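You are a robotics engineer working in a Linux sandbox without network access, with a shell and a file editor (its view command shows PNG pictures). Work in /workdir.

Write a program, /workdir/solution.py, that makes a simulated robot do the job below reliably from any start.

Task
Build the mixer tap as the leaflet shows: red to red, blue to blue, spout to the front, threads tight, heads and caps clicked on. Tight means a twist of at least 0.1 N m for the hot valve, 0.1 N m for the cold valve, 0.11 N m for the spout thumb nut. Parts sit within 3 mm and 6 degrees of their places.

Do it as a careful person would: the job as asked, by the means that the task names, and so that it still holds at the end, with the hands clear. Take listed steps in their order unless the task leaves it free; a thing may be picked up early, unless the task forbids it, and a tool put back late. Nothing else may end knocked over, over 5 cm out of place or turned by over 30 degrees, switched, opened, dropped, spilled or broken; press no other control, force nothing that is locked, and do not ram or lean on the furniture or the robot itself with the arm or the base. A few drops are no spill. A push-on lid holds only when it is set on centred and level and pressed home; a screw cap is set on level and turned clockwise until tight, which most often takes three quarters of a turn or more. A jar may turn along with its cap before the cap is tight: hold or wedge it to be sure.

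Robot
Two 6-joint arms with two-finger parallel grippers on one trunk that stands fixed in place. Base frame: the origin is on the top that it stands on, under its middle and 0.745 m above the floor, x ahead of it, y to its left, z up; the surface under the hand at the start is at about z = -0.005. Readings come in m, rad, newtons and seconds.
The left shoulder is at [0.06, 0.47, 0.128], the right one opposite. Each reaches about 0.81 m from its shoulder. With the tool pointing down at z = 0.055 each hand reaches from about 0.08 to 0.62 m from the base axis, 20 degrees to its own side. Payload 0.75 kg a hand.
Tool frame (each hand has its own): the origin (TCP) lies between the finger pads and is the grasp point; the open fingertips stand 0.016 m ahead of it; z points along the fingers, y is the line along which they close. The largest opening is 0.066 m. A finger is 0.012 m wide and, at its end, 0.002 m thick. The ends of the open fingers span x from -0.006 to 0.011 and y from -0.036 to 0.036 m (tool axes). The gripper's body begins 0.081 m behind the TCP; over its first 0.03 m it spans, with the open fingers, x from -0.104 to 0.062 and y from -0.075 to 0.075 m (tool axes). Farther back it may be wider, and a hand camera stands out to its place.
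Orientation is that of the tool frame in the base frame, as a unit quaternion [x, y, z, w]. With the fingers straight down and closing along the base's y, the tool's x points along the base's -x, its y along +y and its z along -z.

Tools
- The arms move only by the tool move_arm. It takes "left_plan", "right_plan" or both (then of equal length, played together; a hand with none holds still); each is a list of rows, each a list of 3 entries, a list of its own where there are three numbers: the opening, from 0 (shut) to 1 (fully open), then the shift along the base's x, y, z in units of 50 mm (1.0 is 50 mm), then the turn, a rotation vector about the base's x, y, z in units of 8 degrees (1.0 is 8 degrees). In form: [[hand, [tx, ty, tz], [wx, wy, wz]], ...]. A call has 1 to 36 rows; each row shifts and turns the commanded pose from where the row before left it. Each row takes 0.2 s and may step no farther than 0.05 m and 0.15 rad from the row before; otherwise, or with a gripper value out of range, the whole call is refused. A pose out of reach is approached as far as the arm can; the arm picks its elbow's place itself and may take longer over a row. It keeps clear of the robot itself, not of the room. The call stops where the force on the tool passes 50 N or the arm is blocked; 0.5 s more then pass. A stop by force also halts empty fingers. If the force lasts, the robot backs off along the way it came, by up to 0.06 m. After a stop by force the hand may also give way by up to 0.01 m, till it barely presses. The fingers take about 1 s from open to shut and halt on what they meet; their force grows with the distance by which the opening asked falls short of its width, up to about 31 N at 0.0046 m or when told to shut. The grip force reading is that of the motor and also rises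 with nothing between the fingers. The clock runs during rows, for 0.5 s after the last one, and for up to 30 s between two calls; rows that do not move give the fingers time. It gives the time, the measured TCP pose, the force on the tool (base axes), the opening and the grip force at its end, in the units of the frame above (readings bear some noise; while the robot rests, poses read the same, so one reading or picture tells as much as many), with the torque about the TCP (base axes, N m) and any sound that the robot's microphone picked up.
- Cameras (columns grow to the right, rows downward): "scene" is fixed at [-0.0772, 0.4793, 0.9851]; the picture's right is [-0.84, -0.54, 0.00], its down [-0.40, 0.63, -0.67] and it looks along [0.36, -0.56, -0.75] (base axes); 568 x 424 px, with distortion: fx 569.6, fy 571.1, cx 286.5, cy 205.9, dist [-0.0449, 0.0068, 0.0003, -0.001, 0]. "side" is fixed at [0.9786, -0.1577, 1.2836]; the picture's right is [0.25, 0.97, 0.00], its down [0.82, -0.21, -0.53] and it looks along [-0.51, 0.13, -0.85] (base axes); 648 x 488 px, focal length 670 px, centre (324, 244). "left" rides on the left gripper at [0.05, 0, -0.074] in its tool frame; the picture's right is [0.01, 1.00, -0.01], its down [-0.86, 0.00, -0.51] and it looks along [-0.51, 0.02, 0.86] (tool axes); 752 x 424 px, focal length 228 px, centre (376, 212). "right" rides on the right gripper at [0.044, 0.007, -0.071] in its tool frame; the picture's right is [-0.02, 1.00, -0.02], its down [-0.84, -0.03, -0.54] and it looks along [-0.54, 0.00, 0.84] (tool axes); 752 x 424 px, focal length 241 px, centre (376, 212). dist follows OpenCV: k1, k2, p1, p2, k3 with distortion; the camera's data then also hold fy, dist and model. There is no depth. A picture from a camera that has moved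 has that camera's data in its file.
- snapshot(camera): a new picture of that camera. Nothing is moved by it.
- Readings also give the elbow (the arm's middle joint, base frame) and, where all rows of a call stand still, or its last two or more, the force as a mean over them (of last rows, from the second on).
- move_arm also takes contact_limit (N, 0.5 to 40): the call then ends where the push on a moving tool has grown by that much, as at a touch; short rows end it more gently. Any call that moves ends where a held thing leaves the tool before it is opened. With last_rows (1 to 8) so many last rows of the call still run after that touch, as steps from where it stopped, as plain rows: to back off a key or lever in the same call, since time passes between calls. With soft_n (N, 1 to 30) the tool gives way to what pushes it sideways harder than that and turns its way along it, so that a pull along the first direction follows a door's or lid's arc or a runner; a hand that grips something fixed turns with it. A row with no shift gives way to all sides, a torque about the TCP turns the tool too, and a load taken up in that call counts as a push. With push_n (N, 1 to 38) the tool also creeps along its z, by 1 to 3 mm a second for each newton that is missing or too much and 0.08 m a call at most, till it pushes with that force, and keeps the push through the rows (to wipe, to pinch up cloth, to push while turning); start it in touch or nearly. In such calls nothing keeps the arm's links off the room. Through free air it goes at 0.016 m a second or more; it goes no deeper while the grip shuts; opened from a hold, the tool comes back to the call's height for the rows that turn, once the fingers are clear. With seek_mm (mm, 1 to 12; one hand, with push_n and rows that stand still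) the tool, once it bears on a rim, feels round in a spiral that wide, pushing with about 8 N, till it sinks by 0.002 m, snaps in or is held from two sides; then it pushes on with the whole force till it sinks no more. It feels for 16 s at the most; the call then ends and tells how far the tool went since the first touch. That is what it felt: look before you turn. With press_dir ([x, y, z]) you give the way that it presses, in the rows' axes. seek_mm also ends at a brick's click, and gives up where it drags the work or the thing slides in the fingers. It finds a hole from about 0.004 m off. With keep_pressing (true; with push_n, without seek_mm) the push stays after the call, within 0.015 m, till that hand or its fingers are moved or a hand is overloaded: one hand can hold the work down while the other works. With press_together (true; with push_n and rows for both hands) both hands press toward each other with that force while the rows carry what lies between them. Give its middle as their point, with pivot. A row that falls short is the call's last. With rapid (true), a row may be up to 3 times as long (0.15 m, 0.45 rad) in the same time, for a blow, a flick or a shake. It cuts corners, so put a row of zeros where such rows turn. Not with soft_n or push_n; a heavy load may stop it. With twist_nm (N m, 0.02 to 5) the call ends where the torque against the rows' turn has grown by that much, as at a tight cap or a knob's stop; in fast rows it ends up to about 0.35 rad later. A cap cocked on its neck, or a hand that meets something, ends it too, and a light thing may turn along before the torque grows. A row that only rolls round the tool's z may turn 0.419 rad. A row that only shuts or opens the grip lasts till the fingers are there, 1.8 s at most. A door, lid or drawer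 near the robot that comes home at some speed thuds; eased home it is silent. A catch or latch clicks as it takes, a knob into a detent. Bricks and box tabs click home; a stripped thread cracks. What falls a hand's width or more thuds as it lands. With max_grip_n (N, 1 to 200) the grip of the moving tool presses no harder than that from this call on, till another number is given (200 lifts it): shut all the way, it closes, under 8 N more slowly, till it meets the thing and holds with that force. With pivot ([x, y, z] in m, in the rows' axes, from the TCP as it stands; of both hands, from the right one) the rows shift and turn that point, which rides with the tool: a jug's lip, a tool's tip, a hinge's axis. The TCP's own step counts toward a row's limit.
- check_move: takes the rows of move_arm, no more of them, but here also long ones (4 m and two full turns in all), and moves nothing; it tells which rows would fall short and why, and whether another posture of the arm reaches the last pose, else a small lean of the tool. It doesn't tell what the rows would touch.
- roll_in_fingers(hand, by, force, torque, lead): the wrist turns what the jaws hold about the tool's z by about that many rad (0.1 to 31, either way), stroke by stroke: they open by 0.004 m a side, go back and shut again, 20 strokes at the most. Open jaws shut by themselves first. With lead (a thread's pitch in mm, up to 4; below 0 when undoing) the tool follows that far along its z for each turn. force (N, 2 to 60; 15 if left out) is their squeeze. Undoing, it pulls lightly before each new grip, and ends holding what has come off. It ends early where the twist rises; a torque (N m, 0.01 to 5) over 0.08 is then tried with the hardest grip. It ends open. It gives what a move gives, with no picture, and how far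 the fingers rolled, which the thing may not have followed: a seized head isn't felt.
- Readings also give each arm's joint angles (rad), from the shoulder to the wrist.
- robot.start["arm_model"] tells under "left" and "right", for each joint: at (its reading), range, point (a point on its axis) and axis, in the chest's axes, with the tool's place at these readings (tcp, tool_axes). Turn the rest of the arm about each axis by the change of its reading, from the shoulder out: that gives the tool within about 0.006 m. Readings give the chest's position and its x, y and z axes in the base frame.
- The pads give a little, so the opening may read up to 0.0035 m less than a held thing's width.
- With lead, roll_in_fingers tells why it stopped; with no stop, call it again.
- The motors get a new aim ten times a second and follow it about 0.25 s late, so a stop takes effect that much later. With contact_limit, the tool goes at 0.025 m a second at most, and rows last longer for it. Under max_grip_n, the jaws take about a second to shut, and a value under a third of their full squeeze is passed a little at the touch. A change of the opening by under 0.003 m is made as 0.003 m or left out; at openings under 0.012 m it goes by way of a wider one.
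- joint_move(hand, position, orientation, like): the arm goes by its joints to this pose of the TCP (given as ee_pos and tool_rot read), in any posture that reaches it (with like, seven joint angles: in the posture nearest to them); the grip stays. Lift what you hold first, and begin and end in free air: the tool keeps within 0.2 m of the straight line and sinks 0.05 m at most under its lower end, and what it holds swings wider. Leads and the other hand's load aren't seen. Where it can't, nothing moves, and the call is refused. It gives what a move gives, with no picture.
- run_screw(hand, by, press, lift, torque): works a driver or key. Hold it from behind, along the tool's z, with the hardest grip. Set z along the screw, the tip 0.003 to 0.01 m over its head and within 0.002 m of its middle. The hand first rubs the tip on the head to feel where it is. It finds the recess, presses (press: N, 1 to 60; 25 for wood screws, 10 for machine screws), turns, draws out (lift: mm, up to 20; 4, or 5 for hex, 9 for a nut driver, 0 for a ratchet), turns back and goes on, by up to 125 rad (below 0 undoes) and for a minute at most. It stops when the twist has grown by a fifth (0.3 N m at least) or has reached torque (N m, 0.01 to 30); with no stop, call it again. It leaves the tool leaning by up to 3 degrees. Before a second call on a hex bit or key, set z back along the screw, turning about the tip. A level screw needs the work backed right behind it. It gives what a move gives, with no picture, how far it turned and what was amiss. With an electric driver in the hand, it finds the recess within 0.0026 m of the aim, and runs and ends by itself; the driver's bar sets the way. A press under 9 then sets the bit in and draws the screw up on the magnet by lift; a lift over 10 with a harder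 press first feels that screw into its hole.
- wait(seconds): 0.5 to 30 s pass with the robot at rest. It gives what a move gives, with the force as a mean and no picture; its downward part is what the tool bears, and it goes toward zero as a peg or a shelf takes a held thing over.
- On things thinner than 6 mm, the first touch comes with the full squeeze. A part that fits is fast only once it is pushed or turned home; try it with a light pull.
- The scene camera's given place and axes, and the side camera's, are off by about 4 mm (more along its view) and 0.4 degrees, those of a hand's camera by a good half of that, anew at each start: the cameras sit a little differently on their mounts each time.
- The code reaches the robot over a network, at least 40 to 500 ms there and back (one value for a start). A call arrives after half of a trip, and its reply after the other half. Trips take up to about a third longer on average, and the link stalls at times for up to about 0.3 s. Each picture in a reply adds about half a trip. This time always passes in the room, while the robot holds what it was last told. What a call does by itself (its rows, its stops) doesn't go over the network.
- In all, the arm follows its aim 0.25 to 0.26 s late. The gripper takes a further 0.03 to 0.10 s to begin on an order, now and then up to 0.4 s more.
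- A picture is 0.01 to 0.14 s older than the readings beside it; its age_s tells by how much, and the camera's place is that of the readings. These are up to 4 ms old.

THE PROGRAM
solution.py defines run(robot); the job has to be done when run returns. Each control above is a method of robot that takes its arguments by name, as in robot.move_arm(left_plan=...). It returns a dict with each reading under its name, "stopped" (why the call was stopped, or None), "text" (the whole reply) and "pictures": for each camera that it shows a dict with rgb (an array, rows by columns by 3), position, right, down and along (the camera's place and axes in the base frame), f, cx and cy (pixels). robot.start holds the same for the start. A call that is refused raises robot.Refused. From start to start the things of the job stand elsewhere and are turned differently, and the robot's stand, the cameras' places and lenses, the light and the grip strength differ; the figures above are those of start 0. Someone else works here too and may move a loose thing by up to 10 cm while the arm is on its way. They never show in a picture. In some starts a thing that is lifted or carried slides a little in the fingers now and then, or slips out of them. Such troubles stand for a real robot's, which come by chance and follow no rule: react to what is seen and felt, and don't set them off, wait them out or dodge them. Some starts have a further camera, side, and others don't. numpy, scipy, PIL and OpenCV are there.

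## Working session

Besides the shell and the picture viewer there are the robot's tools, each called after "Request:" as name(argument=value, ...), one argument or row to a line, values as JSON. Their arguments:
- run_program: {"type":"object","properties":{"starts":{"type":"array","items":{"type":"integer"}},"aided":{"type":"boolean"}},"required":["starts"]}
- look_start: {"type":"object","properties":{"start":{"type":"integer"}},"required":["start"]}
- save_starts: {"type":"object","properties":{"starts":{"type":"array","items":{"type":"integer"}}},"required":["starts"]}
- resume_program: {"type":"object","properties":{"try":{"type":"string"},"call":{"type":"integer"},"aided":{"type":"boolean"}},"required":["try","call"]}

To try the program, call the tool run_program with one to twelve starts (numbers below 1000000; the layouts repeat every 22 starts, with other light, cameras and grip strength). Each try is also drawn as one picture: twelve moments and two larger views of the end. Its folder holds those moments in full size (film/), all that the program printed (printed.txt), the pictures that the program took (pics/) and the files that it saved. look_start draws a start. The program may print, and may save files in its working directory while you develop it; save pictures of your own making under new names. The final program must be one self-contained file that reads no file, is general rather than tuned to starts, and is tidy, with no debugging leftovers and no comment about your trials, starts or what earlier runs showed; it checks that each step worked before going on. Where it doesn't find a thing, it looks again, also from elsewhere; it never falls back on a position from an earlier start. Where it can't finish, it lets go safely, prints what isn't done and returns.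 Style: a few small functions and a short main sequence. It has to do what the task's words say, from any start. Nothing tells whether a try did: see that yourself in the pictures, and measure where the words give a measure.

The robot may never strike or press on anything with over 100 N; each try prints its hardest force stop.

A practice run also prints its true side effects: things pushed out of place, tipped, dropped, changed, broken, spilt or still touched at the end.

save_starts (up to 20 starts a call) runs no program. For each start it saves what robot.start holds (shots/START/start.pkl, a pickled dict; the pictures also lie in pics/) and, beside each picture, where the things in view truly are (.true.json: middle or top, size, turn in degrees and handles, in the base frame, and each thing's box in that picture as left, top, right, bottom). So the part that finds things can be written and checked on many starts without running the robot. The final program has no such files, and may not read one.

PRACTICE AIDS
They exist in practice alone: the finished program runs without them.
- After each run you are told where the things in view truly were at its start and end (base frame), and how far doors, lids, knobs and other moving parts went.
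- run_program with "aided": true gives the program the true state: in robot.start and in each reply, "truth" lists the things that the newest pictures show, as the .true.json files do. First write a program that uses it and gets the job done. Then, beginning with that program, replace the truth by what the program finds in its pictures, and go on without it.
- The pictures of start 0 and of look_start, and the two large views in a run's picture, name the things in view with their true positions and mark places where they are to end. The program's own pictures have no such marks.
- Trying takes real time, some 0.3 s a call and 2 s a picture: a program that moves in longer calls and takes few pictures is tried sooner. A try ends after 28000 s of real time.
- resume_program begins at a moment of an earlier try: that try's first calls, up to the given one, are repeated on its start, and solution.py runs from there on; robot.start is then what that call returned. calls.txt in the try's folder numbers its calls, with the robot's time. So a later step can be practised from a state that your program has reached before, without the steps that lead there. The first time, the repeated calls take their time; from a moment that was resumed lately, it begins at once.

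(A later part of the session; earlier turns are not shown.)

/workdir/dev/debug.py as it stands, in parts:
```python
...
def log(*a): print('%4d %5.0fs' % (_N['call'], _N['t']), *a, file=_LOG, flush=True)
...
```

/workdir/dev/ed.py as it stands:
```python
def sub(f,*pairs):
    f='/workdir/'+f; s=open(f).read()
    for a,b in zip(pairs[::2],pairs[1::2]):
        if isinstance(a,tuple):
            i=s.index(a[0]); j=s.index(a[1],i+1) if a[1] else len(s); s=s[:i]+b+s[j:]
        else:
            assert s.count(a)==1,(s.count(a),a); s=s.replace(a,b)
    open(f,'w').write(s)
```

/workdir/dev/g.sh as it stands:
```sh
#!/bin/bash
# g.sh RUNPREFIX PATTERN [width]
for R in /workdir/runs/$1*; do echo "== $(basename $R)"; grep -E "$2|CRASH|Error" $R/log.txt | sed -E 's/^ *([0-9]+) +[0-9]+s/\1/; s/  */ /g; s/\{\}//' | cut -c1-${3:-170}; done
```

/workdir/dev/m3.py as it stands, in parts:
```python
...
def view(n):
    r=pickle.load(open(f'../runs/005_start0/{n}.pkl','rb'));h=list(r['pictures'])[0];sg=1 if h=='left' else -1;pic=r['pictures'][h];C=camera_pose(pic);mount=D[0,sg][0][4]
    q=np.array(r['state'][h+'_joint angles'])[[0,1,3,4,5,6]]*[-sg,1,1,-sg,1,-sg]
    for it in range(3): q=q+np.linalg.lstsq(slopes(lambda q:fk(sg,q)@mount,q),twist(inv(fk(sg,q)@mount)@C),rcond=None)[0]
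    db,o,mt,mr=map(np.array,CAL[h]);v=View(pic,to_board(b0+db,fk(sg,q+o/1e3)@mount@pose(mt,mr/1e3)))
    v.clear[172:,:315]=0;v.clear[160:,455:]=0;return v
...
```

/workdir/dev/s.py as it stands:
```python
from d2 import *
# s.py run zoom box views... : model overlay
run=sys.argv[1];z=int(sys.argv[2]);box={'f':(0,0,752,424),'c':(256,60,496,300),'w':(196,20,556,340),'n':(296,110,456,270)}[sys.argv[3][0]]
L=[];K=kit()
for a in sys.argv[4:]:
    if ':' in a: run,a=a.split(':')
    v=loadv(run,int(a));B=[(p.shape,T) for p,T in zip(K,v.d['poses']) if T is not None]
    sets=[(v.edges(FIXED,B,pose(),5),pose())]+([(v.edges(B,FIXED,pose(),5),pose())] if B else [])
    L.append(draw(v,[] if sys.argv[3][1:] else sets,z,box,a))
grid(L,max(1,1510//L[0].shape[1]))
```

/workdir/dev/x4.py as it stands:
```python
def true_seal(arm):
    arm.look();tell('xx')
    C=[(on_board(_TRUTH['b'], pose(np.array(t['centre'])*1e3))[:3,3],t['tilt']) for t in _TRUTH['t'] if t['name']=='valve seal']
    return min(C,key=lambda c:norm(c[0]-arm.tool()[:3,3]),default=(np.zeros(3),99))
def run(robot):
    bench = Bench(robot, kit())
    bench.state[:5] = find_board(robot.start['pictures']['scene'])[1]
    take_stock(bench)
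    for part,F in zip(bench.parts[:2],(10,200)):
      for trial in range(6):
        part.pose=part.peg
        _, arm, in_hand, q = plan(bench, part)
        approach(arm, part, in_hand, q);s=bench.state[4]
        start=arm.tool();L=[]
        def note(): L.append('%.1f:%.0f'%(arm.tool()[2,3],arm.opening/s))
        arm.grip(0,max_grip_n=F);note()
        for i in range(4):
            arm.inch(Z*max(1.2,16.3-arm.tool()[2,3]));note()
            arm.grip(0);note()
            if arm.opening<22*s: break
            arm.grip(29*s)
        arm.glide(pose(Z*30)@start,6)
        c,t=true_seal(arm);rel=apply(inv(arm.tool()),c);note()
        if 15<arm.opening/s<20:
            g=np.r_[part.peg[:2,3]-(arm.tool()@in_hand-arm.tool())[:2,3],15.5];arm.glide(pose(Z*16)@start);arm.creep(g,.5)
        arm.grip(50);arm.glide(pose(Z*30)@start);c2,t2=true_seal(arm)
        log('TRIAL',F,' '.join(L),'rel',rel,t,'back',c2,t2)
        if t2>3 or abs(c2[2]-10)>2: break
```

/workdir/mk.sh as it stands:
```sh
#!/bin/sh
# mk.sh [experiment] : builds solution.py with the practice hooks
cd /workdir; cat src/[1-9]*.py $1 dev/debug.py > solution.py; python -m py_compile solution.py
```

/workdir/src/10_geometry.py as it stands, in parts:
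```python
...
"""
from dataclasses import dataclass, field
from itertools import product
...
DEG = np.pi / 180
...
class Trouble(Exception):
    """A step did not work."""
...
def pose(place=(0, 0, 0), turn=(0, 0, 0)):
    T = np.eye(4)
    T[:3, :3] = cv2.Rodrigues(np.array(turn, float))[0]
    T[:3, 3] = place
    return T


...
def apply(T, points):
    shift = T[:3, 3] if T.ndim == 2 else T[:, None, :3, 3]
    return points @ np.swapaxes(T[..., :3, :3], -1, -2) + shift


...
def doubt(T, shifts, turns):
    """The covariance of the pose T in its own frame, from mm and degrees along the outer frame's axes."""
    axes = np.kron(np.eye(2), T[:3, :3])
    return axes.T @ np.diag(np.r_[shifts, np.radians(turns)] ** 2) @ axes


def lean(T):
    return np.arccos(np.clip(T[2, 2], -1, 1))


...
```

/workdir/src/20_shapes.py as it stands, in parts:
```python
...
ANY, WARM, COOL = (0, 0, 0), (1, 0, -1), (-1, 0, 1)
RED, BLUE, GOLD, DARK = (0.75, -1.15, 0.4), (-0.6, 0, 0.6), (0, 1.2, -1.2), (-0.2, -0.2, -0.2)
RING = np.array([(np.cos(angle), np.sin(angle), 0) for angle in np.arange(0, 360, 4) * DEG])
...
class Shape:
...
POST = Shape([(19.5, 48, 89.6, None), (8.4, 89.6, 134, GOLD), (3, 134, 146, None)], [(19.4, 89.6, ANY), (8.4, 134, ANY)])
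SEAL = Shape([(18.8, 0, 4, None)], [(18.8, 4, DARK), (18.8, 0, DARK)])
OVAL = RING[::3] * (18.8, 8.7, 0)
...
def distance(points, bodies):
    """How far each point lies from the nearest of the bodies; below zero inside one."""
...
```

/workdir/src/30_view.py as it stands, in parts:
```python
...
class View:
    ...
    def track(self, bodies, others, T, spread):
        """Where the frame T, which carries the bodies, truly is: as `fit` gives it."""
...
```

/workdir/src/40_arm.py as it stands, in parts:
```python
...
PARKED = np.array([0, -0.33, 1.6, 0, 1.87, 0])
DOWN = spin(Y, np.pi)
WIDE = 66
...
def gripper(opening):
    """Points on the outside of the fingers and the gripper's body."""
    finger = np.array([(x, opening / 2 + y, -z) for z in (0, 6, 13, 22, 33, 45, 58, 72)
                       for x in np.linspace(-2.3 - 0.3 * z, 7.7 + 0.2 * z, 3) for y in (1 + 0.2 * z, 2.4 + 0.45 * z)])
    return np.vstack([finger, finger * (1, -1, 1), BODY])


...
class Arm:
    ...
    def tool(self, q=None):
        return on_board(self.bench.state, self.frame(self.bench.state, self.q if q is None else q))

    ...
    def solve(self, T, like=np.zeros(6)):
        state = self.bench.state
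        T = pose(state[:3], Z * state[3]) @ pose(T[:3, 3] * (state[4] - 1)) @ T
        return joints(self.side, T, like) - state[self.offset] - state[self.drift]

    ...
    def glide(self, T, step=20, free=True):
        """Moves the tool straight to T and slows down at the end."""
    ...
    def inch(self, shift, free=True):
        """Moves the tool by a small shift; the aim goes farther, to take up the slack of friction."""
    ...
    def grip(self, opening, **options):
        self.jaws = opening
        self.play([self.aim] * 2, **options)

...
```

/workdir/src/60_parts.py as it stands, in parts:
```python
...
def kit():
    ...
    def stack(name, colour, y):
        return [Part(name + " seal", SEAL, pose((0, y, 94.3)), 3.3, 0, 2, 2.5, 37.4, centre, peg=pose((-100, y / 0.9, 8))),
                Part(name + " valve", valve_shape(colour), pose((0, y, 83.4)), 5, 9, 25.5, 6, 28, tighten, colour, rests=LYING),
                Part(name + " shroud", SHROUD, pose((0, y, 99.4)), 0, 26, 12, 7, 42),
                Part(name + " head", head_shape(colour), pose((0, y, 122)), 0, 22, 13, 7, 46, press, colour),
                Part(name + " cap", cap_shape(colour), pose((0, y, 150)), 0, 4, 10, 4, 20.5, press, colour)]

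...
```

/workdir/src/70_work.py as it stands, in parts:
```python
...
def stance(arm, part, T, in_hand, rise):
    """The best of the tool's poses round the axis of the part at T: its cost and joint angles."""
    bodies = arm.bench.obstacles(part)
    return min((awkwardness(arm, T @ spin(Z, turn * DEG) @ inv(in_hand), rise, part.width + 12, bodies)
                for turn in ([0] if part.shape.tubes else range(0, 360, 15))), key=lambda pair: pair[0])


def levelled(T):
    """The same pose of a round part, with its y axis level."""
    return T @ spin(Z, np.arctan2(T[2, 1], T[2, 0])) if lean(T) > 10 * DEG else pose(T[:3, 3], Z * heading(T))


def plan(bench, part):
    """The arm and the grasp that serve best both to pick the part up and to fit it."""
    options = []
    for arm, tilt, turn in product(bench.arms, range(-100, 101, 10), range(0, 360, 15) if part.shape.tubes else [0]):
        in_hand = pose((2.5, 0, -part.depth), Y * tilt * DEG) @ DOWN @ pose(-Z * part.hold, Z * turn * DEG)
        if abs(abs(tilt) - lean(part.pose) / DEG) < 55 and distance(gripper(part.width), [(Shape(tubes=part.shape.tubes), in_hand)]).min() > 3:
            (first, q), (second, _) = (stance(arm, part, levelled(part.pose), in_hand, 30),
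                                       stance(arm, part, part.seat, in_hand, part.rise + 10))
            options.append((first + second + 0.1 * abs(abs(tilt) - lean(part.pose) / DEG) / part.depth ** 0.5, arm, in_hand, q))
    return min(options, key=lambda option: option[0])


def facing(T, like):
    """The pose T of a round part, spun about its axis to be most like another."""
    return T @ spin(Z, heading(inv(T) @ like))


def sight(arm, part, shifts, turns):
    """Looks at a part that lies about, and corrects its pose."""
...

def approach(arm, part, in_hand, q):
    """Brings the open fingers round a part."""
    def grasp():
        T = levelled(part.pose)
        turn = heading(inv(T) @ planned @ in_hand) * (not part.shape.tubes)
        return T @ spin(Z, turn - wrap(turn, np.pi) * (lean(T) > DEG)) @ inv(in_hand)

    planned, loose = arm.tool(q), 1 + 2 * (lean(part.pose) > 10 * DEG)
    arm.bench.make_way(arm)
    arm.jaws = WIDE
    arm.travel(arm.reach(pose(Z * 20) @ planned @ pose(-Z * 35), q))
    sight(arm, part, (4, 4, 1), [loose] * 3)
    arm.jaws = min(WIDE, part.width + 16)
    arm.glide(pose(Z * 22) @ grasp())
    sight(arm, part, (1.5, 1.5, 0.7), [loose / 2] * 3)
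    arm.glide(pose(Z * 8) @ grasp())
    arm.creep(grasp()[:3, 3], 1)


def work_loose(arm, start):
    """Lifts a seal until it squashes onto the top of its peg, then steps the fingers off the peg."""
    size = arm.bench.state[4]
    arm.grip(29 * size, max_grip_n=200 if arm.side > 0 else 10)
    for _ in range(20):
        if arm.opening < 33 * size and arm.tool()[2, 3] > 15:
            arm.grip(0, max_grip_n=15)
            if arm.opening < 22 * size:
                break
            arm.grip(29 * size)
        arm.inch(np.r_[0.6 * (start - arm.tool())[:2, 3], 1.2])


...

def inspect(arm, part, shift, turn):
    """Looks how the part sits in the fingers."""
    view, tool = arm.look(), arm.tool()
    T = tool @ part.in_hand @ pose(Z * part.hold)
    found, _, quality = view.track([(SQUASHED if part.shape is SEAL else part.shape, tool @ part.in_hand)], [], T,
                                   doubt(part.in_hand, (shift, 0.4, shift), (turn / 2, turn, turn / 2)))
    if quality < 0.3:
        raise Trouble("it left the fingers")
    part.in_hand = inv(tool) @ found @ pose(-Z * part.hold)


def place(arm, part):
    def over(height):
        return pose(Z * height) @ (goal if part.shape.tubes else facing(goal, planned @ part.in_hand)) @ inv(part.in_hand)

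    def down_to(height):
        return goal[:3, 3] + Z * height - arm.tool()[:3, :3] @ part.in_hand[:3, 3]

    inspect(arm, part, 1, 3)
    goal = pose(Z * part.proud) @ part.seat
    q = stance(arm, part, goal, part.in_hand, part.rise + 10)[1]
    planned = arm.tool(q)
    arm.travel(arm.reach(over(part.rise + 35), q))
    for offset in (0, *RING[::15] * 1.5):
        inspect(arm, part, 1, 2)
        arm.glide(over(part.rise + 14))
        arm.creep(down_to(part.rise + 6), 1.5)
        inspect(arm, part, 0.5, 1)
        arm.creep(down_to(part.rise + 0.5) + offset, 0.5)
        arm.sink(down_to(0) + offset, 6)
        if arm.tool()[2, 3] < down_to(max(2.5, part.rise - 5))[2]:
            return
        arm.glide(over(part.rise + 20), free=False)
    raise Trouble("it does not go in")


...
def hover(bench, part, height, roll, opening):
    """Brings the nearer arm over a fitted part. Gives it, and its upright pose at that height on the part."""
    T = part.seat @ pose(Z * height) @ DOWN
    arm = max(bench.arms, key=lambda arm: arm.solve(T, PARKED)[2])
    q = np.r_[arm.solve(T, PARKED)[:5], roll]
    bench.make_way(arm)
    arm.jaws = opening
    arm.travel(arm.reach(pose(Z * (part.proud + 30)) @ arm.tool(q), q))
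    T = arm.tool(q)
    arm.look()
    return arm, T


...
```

Request:
resume_program(
  try="031_start4",
  call=44,
  aided=true,
)

```text
start 4: the program ran to its end; ended at 93 s after 14 calls; force stops 0; side effects: none; picture: runs/032_start4/film.png
truly, at the start (base frame, m): valve seal middle [0.216, 0.036, 0.013], turned -85.0 degrees; valve shroud middle [0.289, 0.111, 0.014], turned 132.0 degrees; valve seal middle [0.229, -0.158, 0.013], turned 80.0 degrees; valve shroud middle [0.316, -0.254, 0.014], turned 98.0 degrees; spout bearing middle [0.289, -0.312, 0.013], turned 84.0 degrees; swivel spout middle [0.417, -0.053, 0.033], turned 4.0 degrees; hot valve middle [0.18, 0.172, 0.015], turned 146.0 degrees; hot tap head middle [0.375, 0.126, 0.019], turned -84.0 degrees; hot index cap middle [0.222, -0.081, 0.011], turned 12.0 degrees; cold valve middle [0.403, -0.375, 0.004], turned -77.0 degrees; cold tap head middle [0.419, -0.202, 0.019], turned 12.0 degrees; cold index cap middle [0.214, -0.029, 0.011], turned -88.0 degrees; spout thumb nut middle [0.291, -0.388, 0.0], turned -151.0 degrees; mixer body middle [0.32, -0.055, 0.076], turned -86.0 degrees
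truly, at the end (base frame, m): valve seal middle [0.212, 0.036, 0.015], turned -84.0 degrees; valve shroud middle [0.289, 0.111, 0.014], turned 132.0 degrees; valve seal middle [0.229, -0.158, 0.013], turned 80.0 degrees; valve shroud middle [0.316, -0.254, 0.014], turned 98.0 degrees; spout bearing middle [0.289, -0.312, 0.013], turned 84.0 degrees; swivel spout middle [0.417, -0.053, 0.033], turned 4.0 degrees; hot valve middle [0.18, 0.172, 0.015], turned 147.0 degrees; hot tap head middle [0.375, 0.126, 0.019], turned -84.0 degrees; hot index cap middle [0.222, -0.081, 0.011], turned 12.0 degrees; cold valve middle [0.403, -0.375, 0.004], turned -77.0 degrees; cold tap head middle [0.419, -0.202, 0.019], turned 12.0 degrees; cold index cap middle [0.214, -0.029, 0.011], turned -88.0 degrees; spout thumb nut middle [0.291, -0.388, 0.0], turned -151.0 degrees; mixer body middle [0.32, -0.055, 0.076], turned -86.0 degrees; mixer tap board middle [0.32, -0.055, 0.014], turned -86.0 degrees; mixer tap leaflet middle [0.588, 0.012, 0.124], turned -87.0 degrees
```

```bash
cd /workdir && dev/g.sh 032 " S |!" 130; cd dev; python s.py 032_start4 2 n- 1 2 3 4
```

```text
== 032_start4
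45 S start 1 tool [-100.2 96.8 16.1] open 36.8 12.2 [-98.4 99.7 18.4] 11 [0.037, 0.037, 0.004]
47 S up 2 tool [-100.2 97.1 16.1] open 37.2 10.5 [-98.4 99.7 18.3] 11 [0.037, 0.037, 0.004]
49 S up 3 tool [-100.3 97.5 16.1] open 37.2 10.7 [-98.4 100.7 18.2] 11 [0.037, 0.037, 0.004]
51 S up 4 tool [-100.6 98.5 16.2] open 37.2 10.7 [-99.4 100.7 18.2] 11 [0.037, 0.037, 0.004]
53 S up 5 tool [-100.6 98.4 16.9] open 37.0 11.5 [-99.3 100.7 18.3] 12 [0.037, 0.037, 0.004]
55 S up 6 tool [-100.6 98.5 16.9] open 37.1 11.8 [-99.3 100.7 18.3] 12 [0.037, 0.037, 0.004]
56 ! move_arm stopped in row 3 (left hand): the held thing left the tool; the commanded pose is now the measured one ['stopped in 
58 S up 7 tool [-97.2 97.6 22.1] open 0.0 25.9 [-102.4 100.9 13.1] 26 [0.037, 0.037, 0.004]
```

View /workdir/v/a.png

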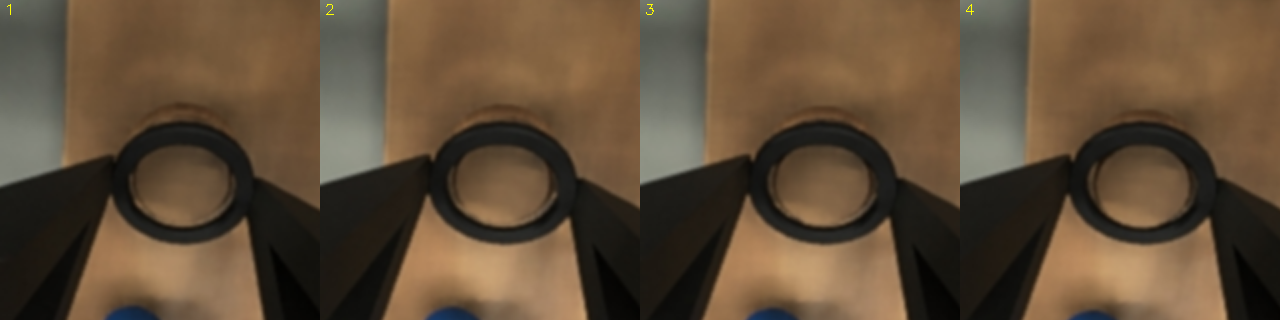

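```bash
cd /workdir/dev; python - <<'E'
from ed import sub
sub('src/10_geometry.py',"import dataclass, field","import dataclass, field, replace")
sub('src/20_shapes.py',("OVAL =","PEG ="),"",
"[(18.8, 4, DARK), (18.8, 0, DARK)])","[(18.8, 4, DARK), (18.8, 0, DARK), (14.4, 4, LIGHT)])",
"RED, BLUE, GOLD, DARK = (0.75, -1.15, 0.4), (-0.6, 0, 0.6), (0, 1.2, -1.2), (-0.2, -0.2, -0.2)","RED, BLUE, GOLD = (0.75, -1.15, 0.4), (-0.6, 0, 0.6), (0, 1.2, -1.2)\nDARK, LIGHT = (-0.2, -0.2, -0.2), (0.2, 0.2, 0.2)")
sub('src/60_parts.py',"3.3, 0, 2, 2.5, 37.4, centre, peg","2.8, 0, 2, 1.5, 4, centre, aside=16.6, peg",
"""    peg: np""","""    aside: float = 0            # how far off its axis it is gripped
    peg: np""")
sub('src/70_work.py',
("def plan(","def facing"),'''def grasps(part):
    """Poses of the part in the fingers that are worth trying."""
    if part.aside:
        return [pose((2.5, side * part.aside, -part.depth)) @ DOWN @ pose(-Z * part.hold) for side in (-1, 1)]
    poses = [pose((2.5, 0, -part.depth), Y * tilt * DEG) @ DOWN @ pose(-Z * part.hold, Z * turn * DEG)
             for tilt in range(-100, 101, 10) if abs(abs(tilt) - lean(part.pose) / DEG) < 55
             for turn in range(0, 360 if part.shape.tubes else 1, 15)]
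    return [T for T in poses if distance(gripper(part.width + 16), [(Shape(tubes=part.shape.tubes), T)]).min() > 8]


def plan(bench, part):
    """The arm and the grasp that serve best both to pick the part up and to fit it."""
    options = []
    for arm, in_hand in product(bench.arms, grasps(part)):
        (first, q), (second, _) = (stance(arm, part, levelled(part.pose), in_hand, 30),
                                   stance(arm, part, pose(Z * part.proud) @ part.seat, in_hand, part.rise + 10))
        options.append((first + second + 6 * abs(lean(DOWN @ in_hand) - lean(part.pose)) / part.depth ** 0.5, arm, in_hand, q))
    return min(options, key=lambda option: option[0])


''',
("        T = levelled(part.pose)\n        turn","    planned, loose"),'''        return (part.pose if part.shape.tubes else facing(part.pose, planned @ in_hand)) @ inv(in_hand)

''',
"""    arm.jaws = min(WIDE, part.width + 16)
    arm.glide(pose(Z * 22) @ grasp())""","""    arm.jaws = opening
    arm.glide(back(22))""",
"""    arm.glide(pose(Z * 8) @ grasp())""","""    arm.glide(back(8))""",
"""    planned, loose""","""    def back(height):
        return pose(Z * height) @ grasp()

    planned, loose""",
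"def approach(arm, part, in_hand, q):","def approach(arm, part, in_hand, q, opening):",
("def work_loose","def inspect"),'''def tip_up(bench, part):
    """Tips a seal up till it leans on its peg, which frees its wall; gripped across, it would squash once off the peg."""
    in_hand = pose((2.5, 0, -3)) @ DOWN
    arm = max(bench.arms, key=lambda arm: arm.solve(part.pose @ DOWN, PARKED)[2])
    approach(arm, part, in_hand, np.r_[arm.solve(part.pose @ DOWN, PARKED)[:5], 0], 52)
    arm.grip(0, max_grip_n=200)
    start = arm.tool()
    hinge = start @ in_hand @ pose(-X * 14.4)
    for angle, slide, lift in ((8, -0.5, 1), (16, -0.5, 1.5), (24, 0, 2), (32, 3, 1), (32, 8, -2)):
        arm.glide(hinge @ pose((-slide, 0, lift), -Y * angle * DEG) @ inv(hinge) @ start, free=False)
        SHOW(arm)
    arm.grip(52)
    part.pose = pose(-Z * 3) @ arm.tool() @ in_hand
    arm.glide(pose(Z * 30) @ arm.tool(), free=False)
    sight(arm, part, (4, 4, 2), (5, 5, 5))


def pick(arm, part, in_hand):
    arm.grip(0, max_grip_n=200)
    start = arm.tool()
    part.in_hand, arm.load = inv(start) @ (part.pose if part.shape.tubes else facing(part.pose, start @ in_hand)), part
    part.in_hand[1, 3] += apply(in_hand - part.in_hand, Z * part.hold)[1]
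    for _ in range(4 * (part.peg is not None and not part.aside)):
        arm.inch(np.r_[0.6 * (start - arm.tool())[:2, 3], 3])
    arm.glide(pose(Z * 45) @ start, 6)
    part.pose = None


''',
("    T = tool @ part.in_hand @ pose(Z * part.hold)","def place"),'''    held = pose((0, -part.in_hand[1, 3] * bool(part.aside), part.hold))
    found, _, quality = view.track([(part.shape, tool @ part.in_hand)], [], tool @ part.in_hand @ held,
                                   doubt(part.in_hand, (shift, 0.4, shift), (turn, turn, turn)))
    if quality < 0.3:
        raise Trouble("it left the fingers")
    part.in_hand = inv(tool) @ found @ inv(held)


''')
sub('dev/x4.py',("    for part,F in zip",None),'''    for part in bench.parts[:2]:
      try:
        tip_up(bench,part);arm=min(bench.arms,key=lambda a:a.tool()[2,3]);SHOW(arm)
        _, arm, in_hand, q = plan(bench, part)
        approach(arm, part, in_hand, q, 13);SHOW(arm);pick(arm,part,in_hand);SHOW(arm)
        place(arm,part);SHOW(arm)
        part.pose, arm.load = part.seat, None
        arm.grip(13);SHOW(arm);arm.glide(pose(Z*25)@arm.tool());SHOW(arm)
      except Trouble as e: log('TROUBLE',e);arm.load=None
def SHOW(arm):
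    c,t=true_seal(arm);log('SHOW',_N['pic'],arm.tool()[:3,3],'%.1f'%(arm.opening/arm.bench.state[4]),c,t)
''')
E
cd ..; ./mk.sh dev/x4.py
```

```text
(no output)
```

Request:
run_program(
  starts=[4,5],
  aided=true,
)

```text
start 4: the program ran to its end; ended at 204 s after 151 calls; force stops 0; side effects: none; picture: runs/033_start4/film.png
truly, at the start (base frame, m): valve seal middle [0.216, 0.036, 0.013], turned -85.0 degrees; valve shroud middle [0.289, 0.111, 0.014], turned 132.0 degrees; valve seal middle [0.229, -0.158, 0.013], turned 80.0 degrees; valve shroud middle [0.316, -0.254, 0.014], turned 98.0 degrees; spout bearing middle [0.289, -0.312, 0.013], turned 84.0 degrees; swivel spout middle [0.417, -0.053, 0.033], turned 4.0 degrees; hot valve middle [0.18, 0.172, 0.015], turned 146.0 degrees; hot tap head middle [0.375, 0.126, 0.019], turned -84.0 degrees; hot index cap middle [0.222, -0.081, 0.011], turned 12.0 degrees; cold valve middle [0.403, -0.375, 0.004], turned -77.0 degrees; cold tap head middle [0.419, -0.202, 0.019], turned 12.0 degrees; cold index cap middle [0.214, -0.029, 0.011], turned -88.0 degrees; spout thumb nut middle [0.291, -0.388, 0.0], turned -151.0 degrees; mixer body middle [0.32, -0.055, 0.076], turned -86.0 degrees
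truly, at the end (base frame, m): valve seal middle [0.314, 0.034, 0.099], turned -54.0 degrees; valve shroud middle [0.29, 0.112, 0.014], turned 132.0 degrees; valve seal middle [0.222, -0.161, 0.015], turned 95.0 degrees; valve shroud middle [0.317, -0.253, 0.014], turned 98.0 degrees; spout bearing middle [0.289, -0.311, 0.013], turned 84.0 degrees; swivel spout middle [0.418, -0.052, 0.033], turned 4.0 degrees; hot valve middle [0.181, 0.174, 0.015], turned 147.0 degrees; hot tap head middle [0.376, 0.127, 0.019], turned -84.0 degrees; hot index cap middle [0.223, -0.08, 0.011], turned 12.0 degrees; cold valve middle [0.403, -0.375, 0.004], turned -77.0 degrees; cold tap head middle [0.42, -0.201, 0.019], turned 12.0 degrees; cold index cap middle [0.215, -0.028, 0.011], turned -88.0 degrees; spout thumb nut middle [0.291, -0.388, 0.0], turned -151.0 degrees; mixer body middle [0.32, -0.053, 0.076], turned -86.0 degrees; mixer tap board middle [0.32, -0.053, 0.014], turned -86.0 degrees; mixer tap leaflet middle [0.588, 0.012, 0.124], turned -87.0 degrees

start 5: the program ran to its end; ended at 173 s after 151 calls; force stops 0; side effects: none; picture: runs/033_start5/film.png
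truly, at the start (base frame, m): valve seal middle [0.244, 0.048, 0.021], turned -101.0 degrees; valve shroud middle [0.365, 0.117, 0.022], turned -178.0 degrees; valve seal middle [0.248, -0.145, 0.021], turned -97.0 degrees; valve shroud middle [0.303, -0.197, 0.022], turned -98.0 degrees; spout bearing middle [0.299, -0.303, 0.021], turned -107.0 degrees; swivel spout middle [0.439, -0.05, 0.041], turned 1.0 degrees; hot valve middle [0.292, 0.113, 0.023], turned 12.0 degrees; hot tap head middle [0.418, 0.15, 0.027], turned 61.0 degrees; hot index cap middle [0.266, -0.013, 0.018], turned -164.0 degrees; cold valve middle [0.464, -0.392, 0.012], turned -127.0 degrees; cold tap head middle [0.425, -0.206, 0.027], turned -119.0 degrees; cold index cap middle [0.246, -0.08, 0.018], turned -11.0 degrees; spout thumb nut middle [0.377, -0.291, 0.02], turned 49.0 degrees; mixer body middle [0.342, -0.047, 0.084], turned -89.0 degrees
truly, at the end (base frame, m): valve seal middle [0.341, 0.04, 0.106], turned -117.0 degrees; valve shroud middle [0.366, 0.117, 0.022], turned -178.0 degrees; valve seal middle [0.248, -0.153, 0.022], turned -108.0 degrees; valve shroud middle [0.304, -0.197, 0.022], turned -98.0 degrees; spout bearing middle [0.3, -0.302, 0.021], turned -107.0 degrees; swivel spout middle [0.44, -0.05, 0.041], turned 1.0 degrees; hot valve middle [0.293, 0.114, 0.023], turned 13.0 degrees; hot tap head middle [0.419, 0.15, 0.027], turned 61.0 degrees; hot index cap middle [0.267, -0.013, 0.018], turned -164.0 degrees; cold valve middle [0.464, -0.392, 0.012], turned -127.0 degrees; cold tap head middle [0.426, -0.206, 0.027], turned -119.0 degrees; cold index cap middle [0.247, -0.08, 0.018], turned -11.0 degrees; spout thumb nut middle [0.378, -0.291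, 0.02], turned 49.0 degrees; mixer body middle [0.343, -0.047, 0.084], turned -89.0 degrees; mixer tap board middle [0.343, -0.047, 0.022], turned -89.0 degrees; mixer tap leaflet middle [0.599, -0.007, 0.132], turned -89.0 degrees
```

```bash
cd /workdir && dev/g.sh 033 "SHOW|TROUBLE|PLAN" 150
```

```text
== 033_start4
48 SHOW 11 [-98.4 97.5 6.7] 36.5 [-98.9 100.5 12.6] 8
50 SHOW 12 [-98. 98.2 9.9] 36.5 [-98.8 101.5 15.7] 15
52 SHOW 13 [-98.5 98.9 13.2] 36.5 [-99.7 103.6 17.8] 24
54 SHOW 14 [-99.9 103.3 14.2] 36.3 [-101.4 108.9 16.7] 31
56 SHOW 15 [-102.2 108.7 12. ] 36.2 [-104.1 114.2 13.7] 31
60 SHOW 17 [-100.5 109. 42.7] 53.0 [-104.1 114.2 11.6] 31
60 PLAN hot seal [-104.0 112.3 9.7 lean 32.0 to 105] cost 15.7 left hand [-2.5 16.6 -0.5 lean 0.0 to 180] q [-1.3 0.2 2.2 0.1 0.2 0.1] 0.3s
71 SHOW 20 [-121.2 109.4 9.3] 13.6 [-104.1 114.2 11.6] 31
74 SHOW 21 [-120.2 110.4 53.6] 4.8 [-105.1 114.3 55.7] 32
97 SHOW 25 [-12.1 78.7 98.6] 4.8 [ 0.1 89.4 98.8] 3
99 SHOW 26 [-12.6 79.7 98.7] 13.1 [ 0.1 89.4 98.8] 3
101 SHOW 27 [-12.7 80.4 122.3] 13.1 [ 0.1 89.4 98.8] 3
115 SHOW 30 [-96.3 -96.8 7.6] 36.6 [-99.4 -98.9 13.7] 8
117 SHOW 31 [-98.4 -96.4 12.2] 36.6 [-101.5 -99.8 16.7] 16
119 SHOW 32 [-99.2 -97.5 15.4] 35.8 [-102.6 -100.8 18.8] 24
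121 SHOW 33 [-100.7 -101.1 16.8] 33.1 [-104. -104.8 17.8] 32
123 SHOW 34 [-104.3 -106.1 11.6] 36.6 [-107.4 -109.7 12.6] 32
127 SHOW 36 [-105.3 -107.3 43.4] 53.1 [-107.4 -109.7 11.6] 32
127 PLAN cold seal [-107.0 -110.1 9.7 lean 33.3 to -127] cost 19.1 right hand [-2.5 16.6 -0.5 lean 0.0 to 180] q [ 1.2 -0.1 2.6 2.2 -0.1 0.8] 0.2s
147 SHOW 39 [-123.5 -106.8 3.8] 13.6 [-107.2 -107.6 11.6] 33
150 SHOW 40 [-120. -99.7 52.9] 0.0 [-108. -103.5 12.6] 33
151 TROUBLE it left the fingers
== 033_start5
48 SHOW 11 [-99. 97.3 6.5] 36.7 [-99.2 99.6 12.4] 8
50 SHOW 12 [-98.9 97.3 9.3] 36.7 [-100.2 100.6 14.4] 15
52 SHOW 13 [-99.6 98.4 11.9] 36.7 [-101.2 101.7 16.5] 24
54 SHOW 14 [-100.9 101.6 13.7] 36.7 [-102.2 105.8 17.5] 32
56 SHOW 15 [-102.3 106. 10.4] 36.7 [-104.2 110. 14.4] 32
60 SHOW 17 [-103.3 107. 38. ] 53.3 [-104.2 110. 11.3] 32
60 PLAN hot seal [-103.5 109.3 9.1 lean 34.3 to 113] cost 21.5 left hand [-2.5 -16.6 -0.5 lean 0.0 to 180] q [-1.1 0.2 2.2 -0. 0.2 -0.2] 0.3s
71 SHOW 20 [-87.3 116.7 11.8] 13.4 [-104.2 109. 11.3] 33
74 SHOW 21 [-89.9 119.8 43.7] 4.7 [-106.2 114.1 46.4] 32
103 SHOW 25 [15.3 95.4 99.4] 4.7 [-0.5 89.6 97.9] 3
105 SHOW 26 [17. 96.6 99.7] 12.9 [-0.5 89.6 97.9] 3
107 SHOW 27 [ 14.6 98.4 117.9] 12.9 [-0.5 89.6 97.9] 3
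122 SHOW 30 [-98.6 -97. 8.2] 36.7 [-98.6 -99.2 12.4] 8
124 SHOW 31 [-98.3 -97.2 11.2] 36.7 [ -98.6 -100.3 15.5] 16
126 SHOW 32 [-98.3 -98.1 14. ] 36.7 [ -99.6 -101.3 17.5] 24
128 SHOW 33 [-101.2 -101.5 16.2] 30.7 [-102.8 -105.3 17.5] 32
130 SHOW 34 [-103.7 -106.4 11.8] 36.7 [-104.9 -110.5 13.4] 32
134 SHOW 36 [-104.8 -108.8 41.8] 54.3 [-104.9 -110.5 11.3] 32
134 PLAN cold seal [-105.7 -109.6 10.1 lean 33.4 to -120] cost 18.3 right hand [-2.5 -16.6 -0.5 lean 0.0 to 180] q [ 0.9 -0. 2.5 0.6 0.2 2.6] 0.2s
147 SHOW 39 [ -93.2 -118.7 12.5] 13.4 [-104.9 -109.4 11.3] 33
150 SHOW 40 [ -92.6 -123.8 44.2] 0.0 [ -99.7 -107.5 11.3] 33
151 TROUBLE it left the fingers
```

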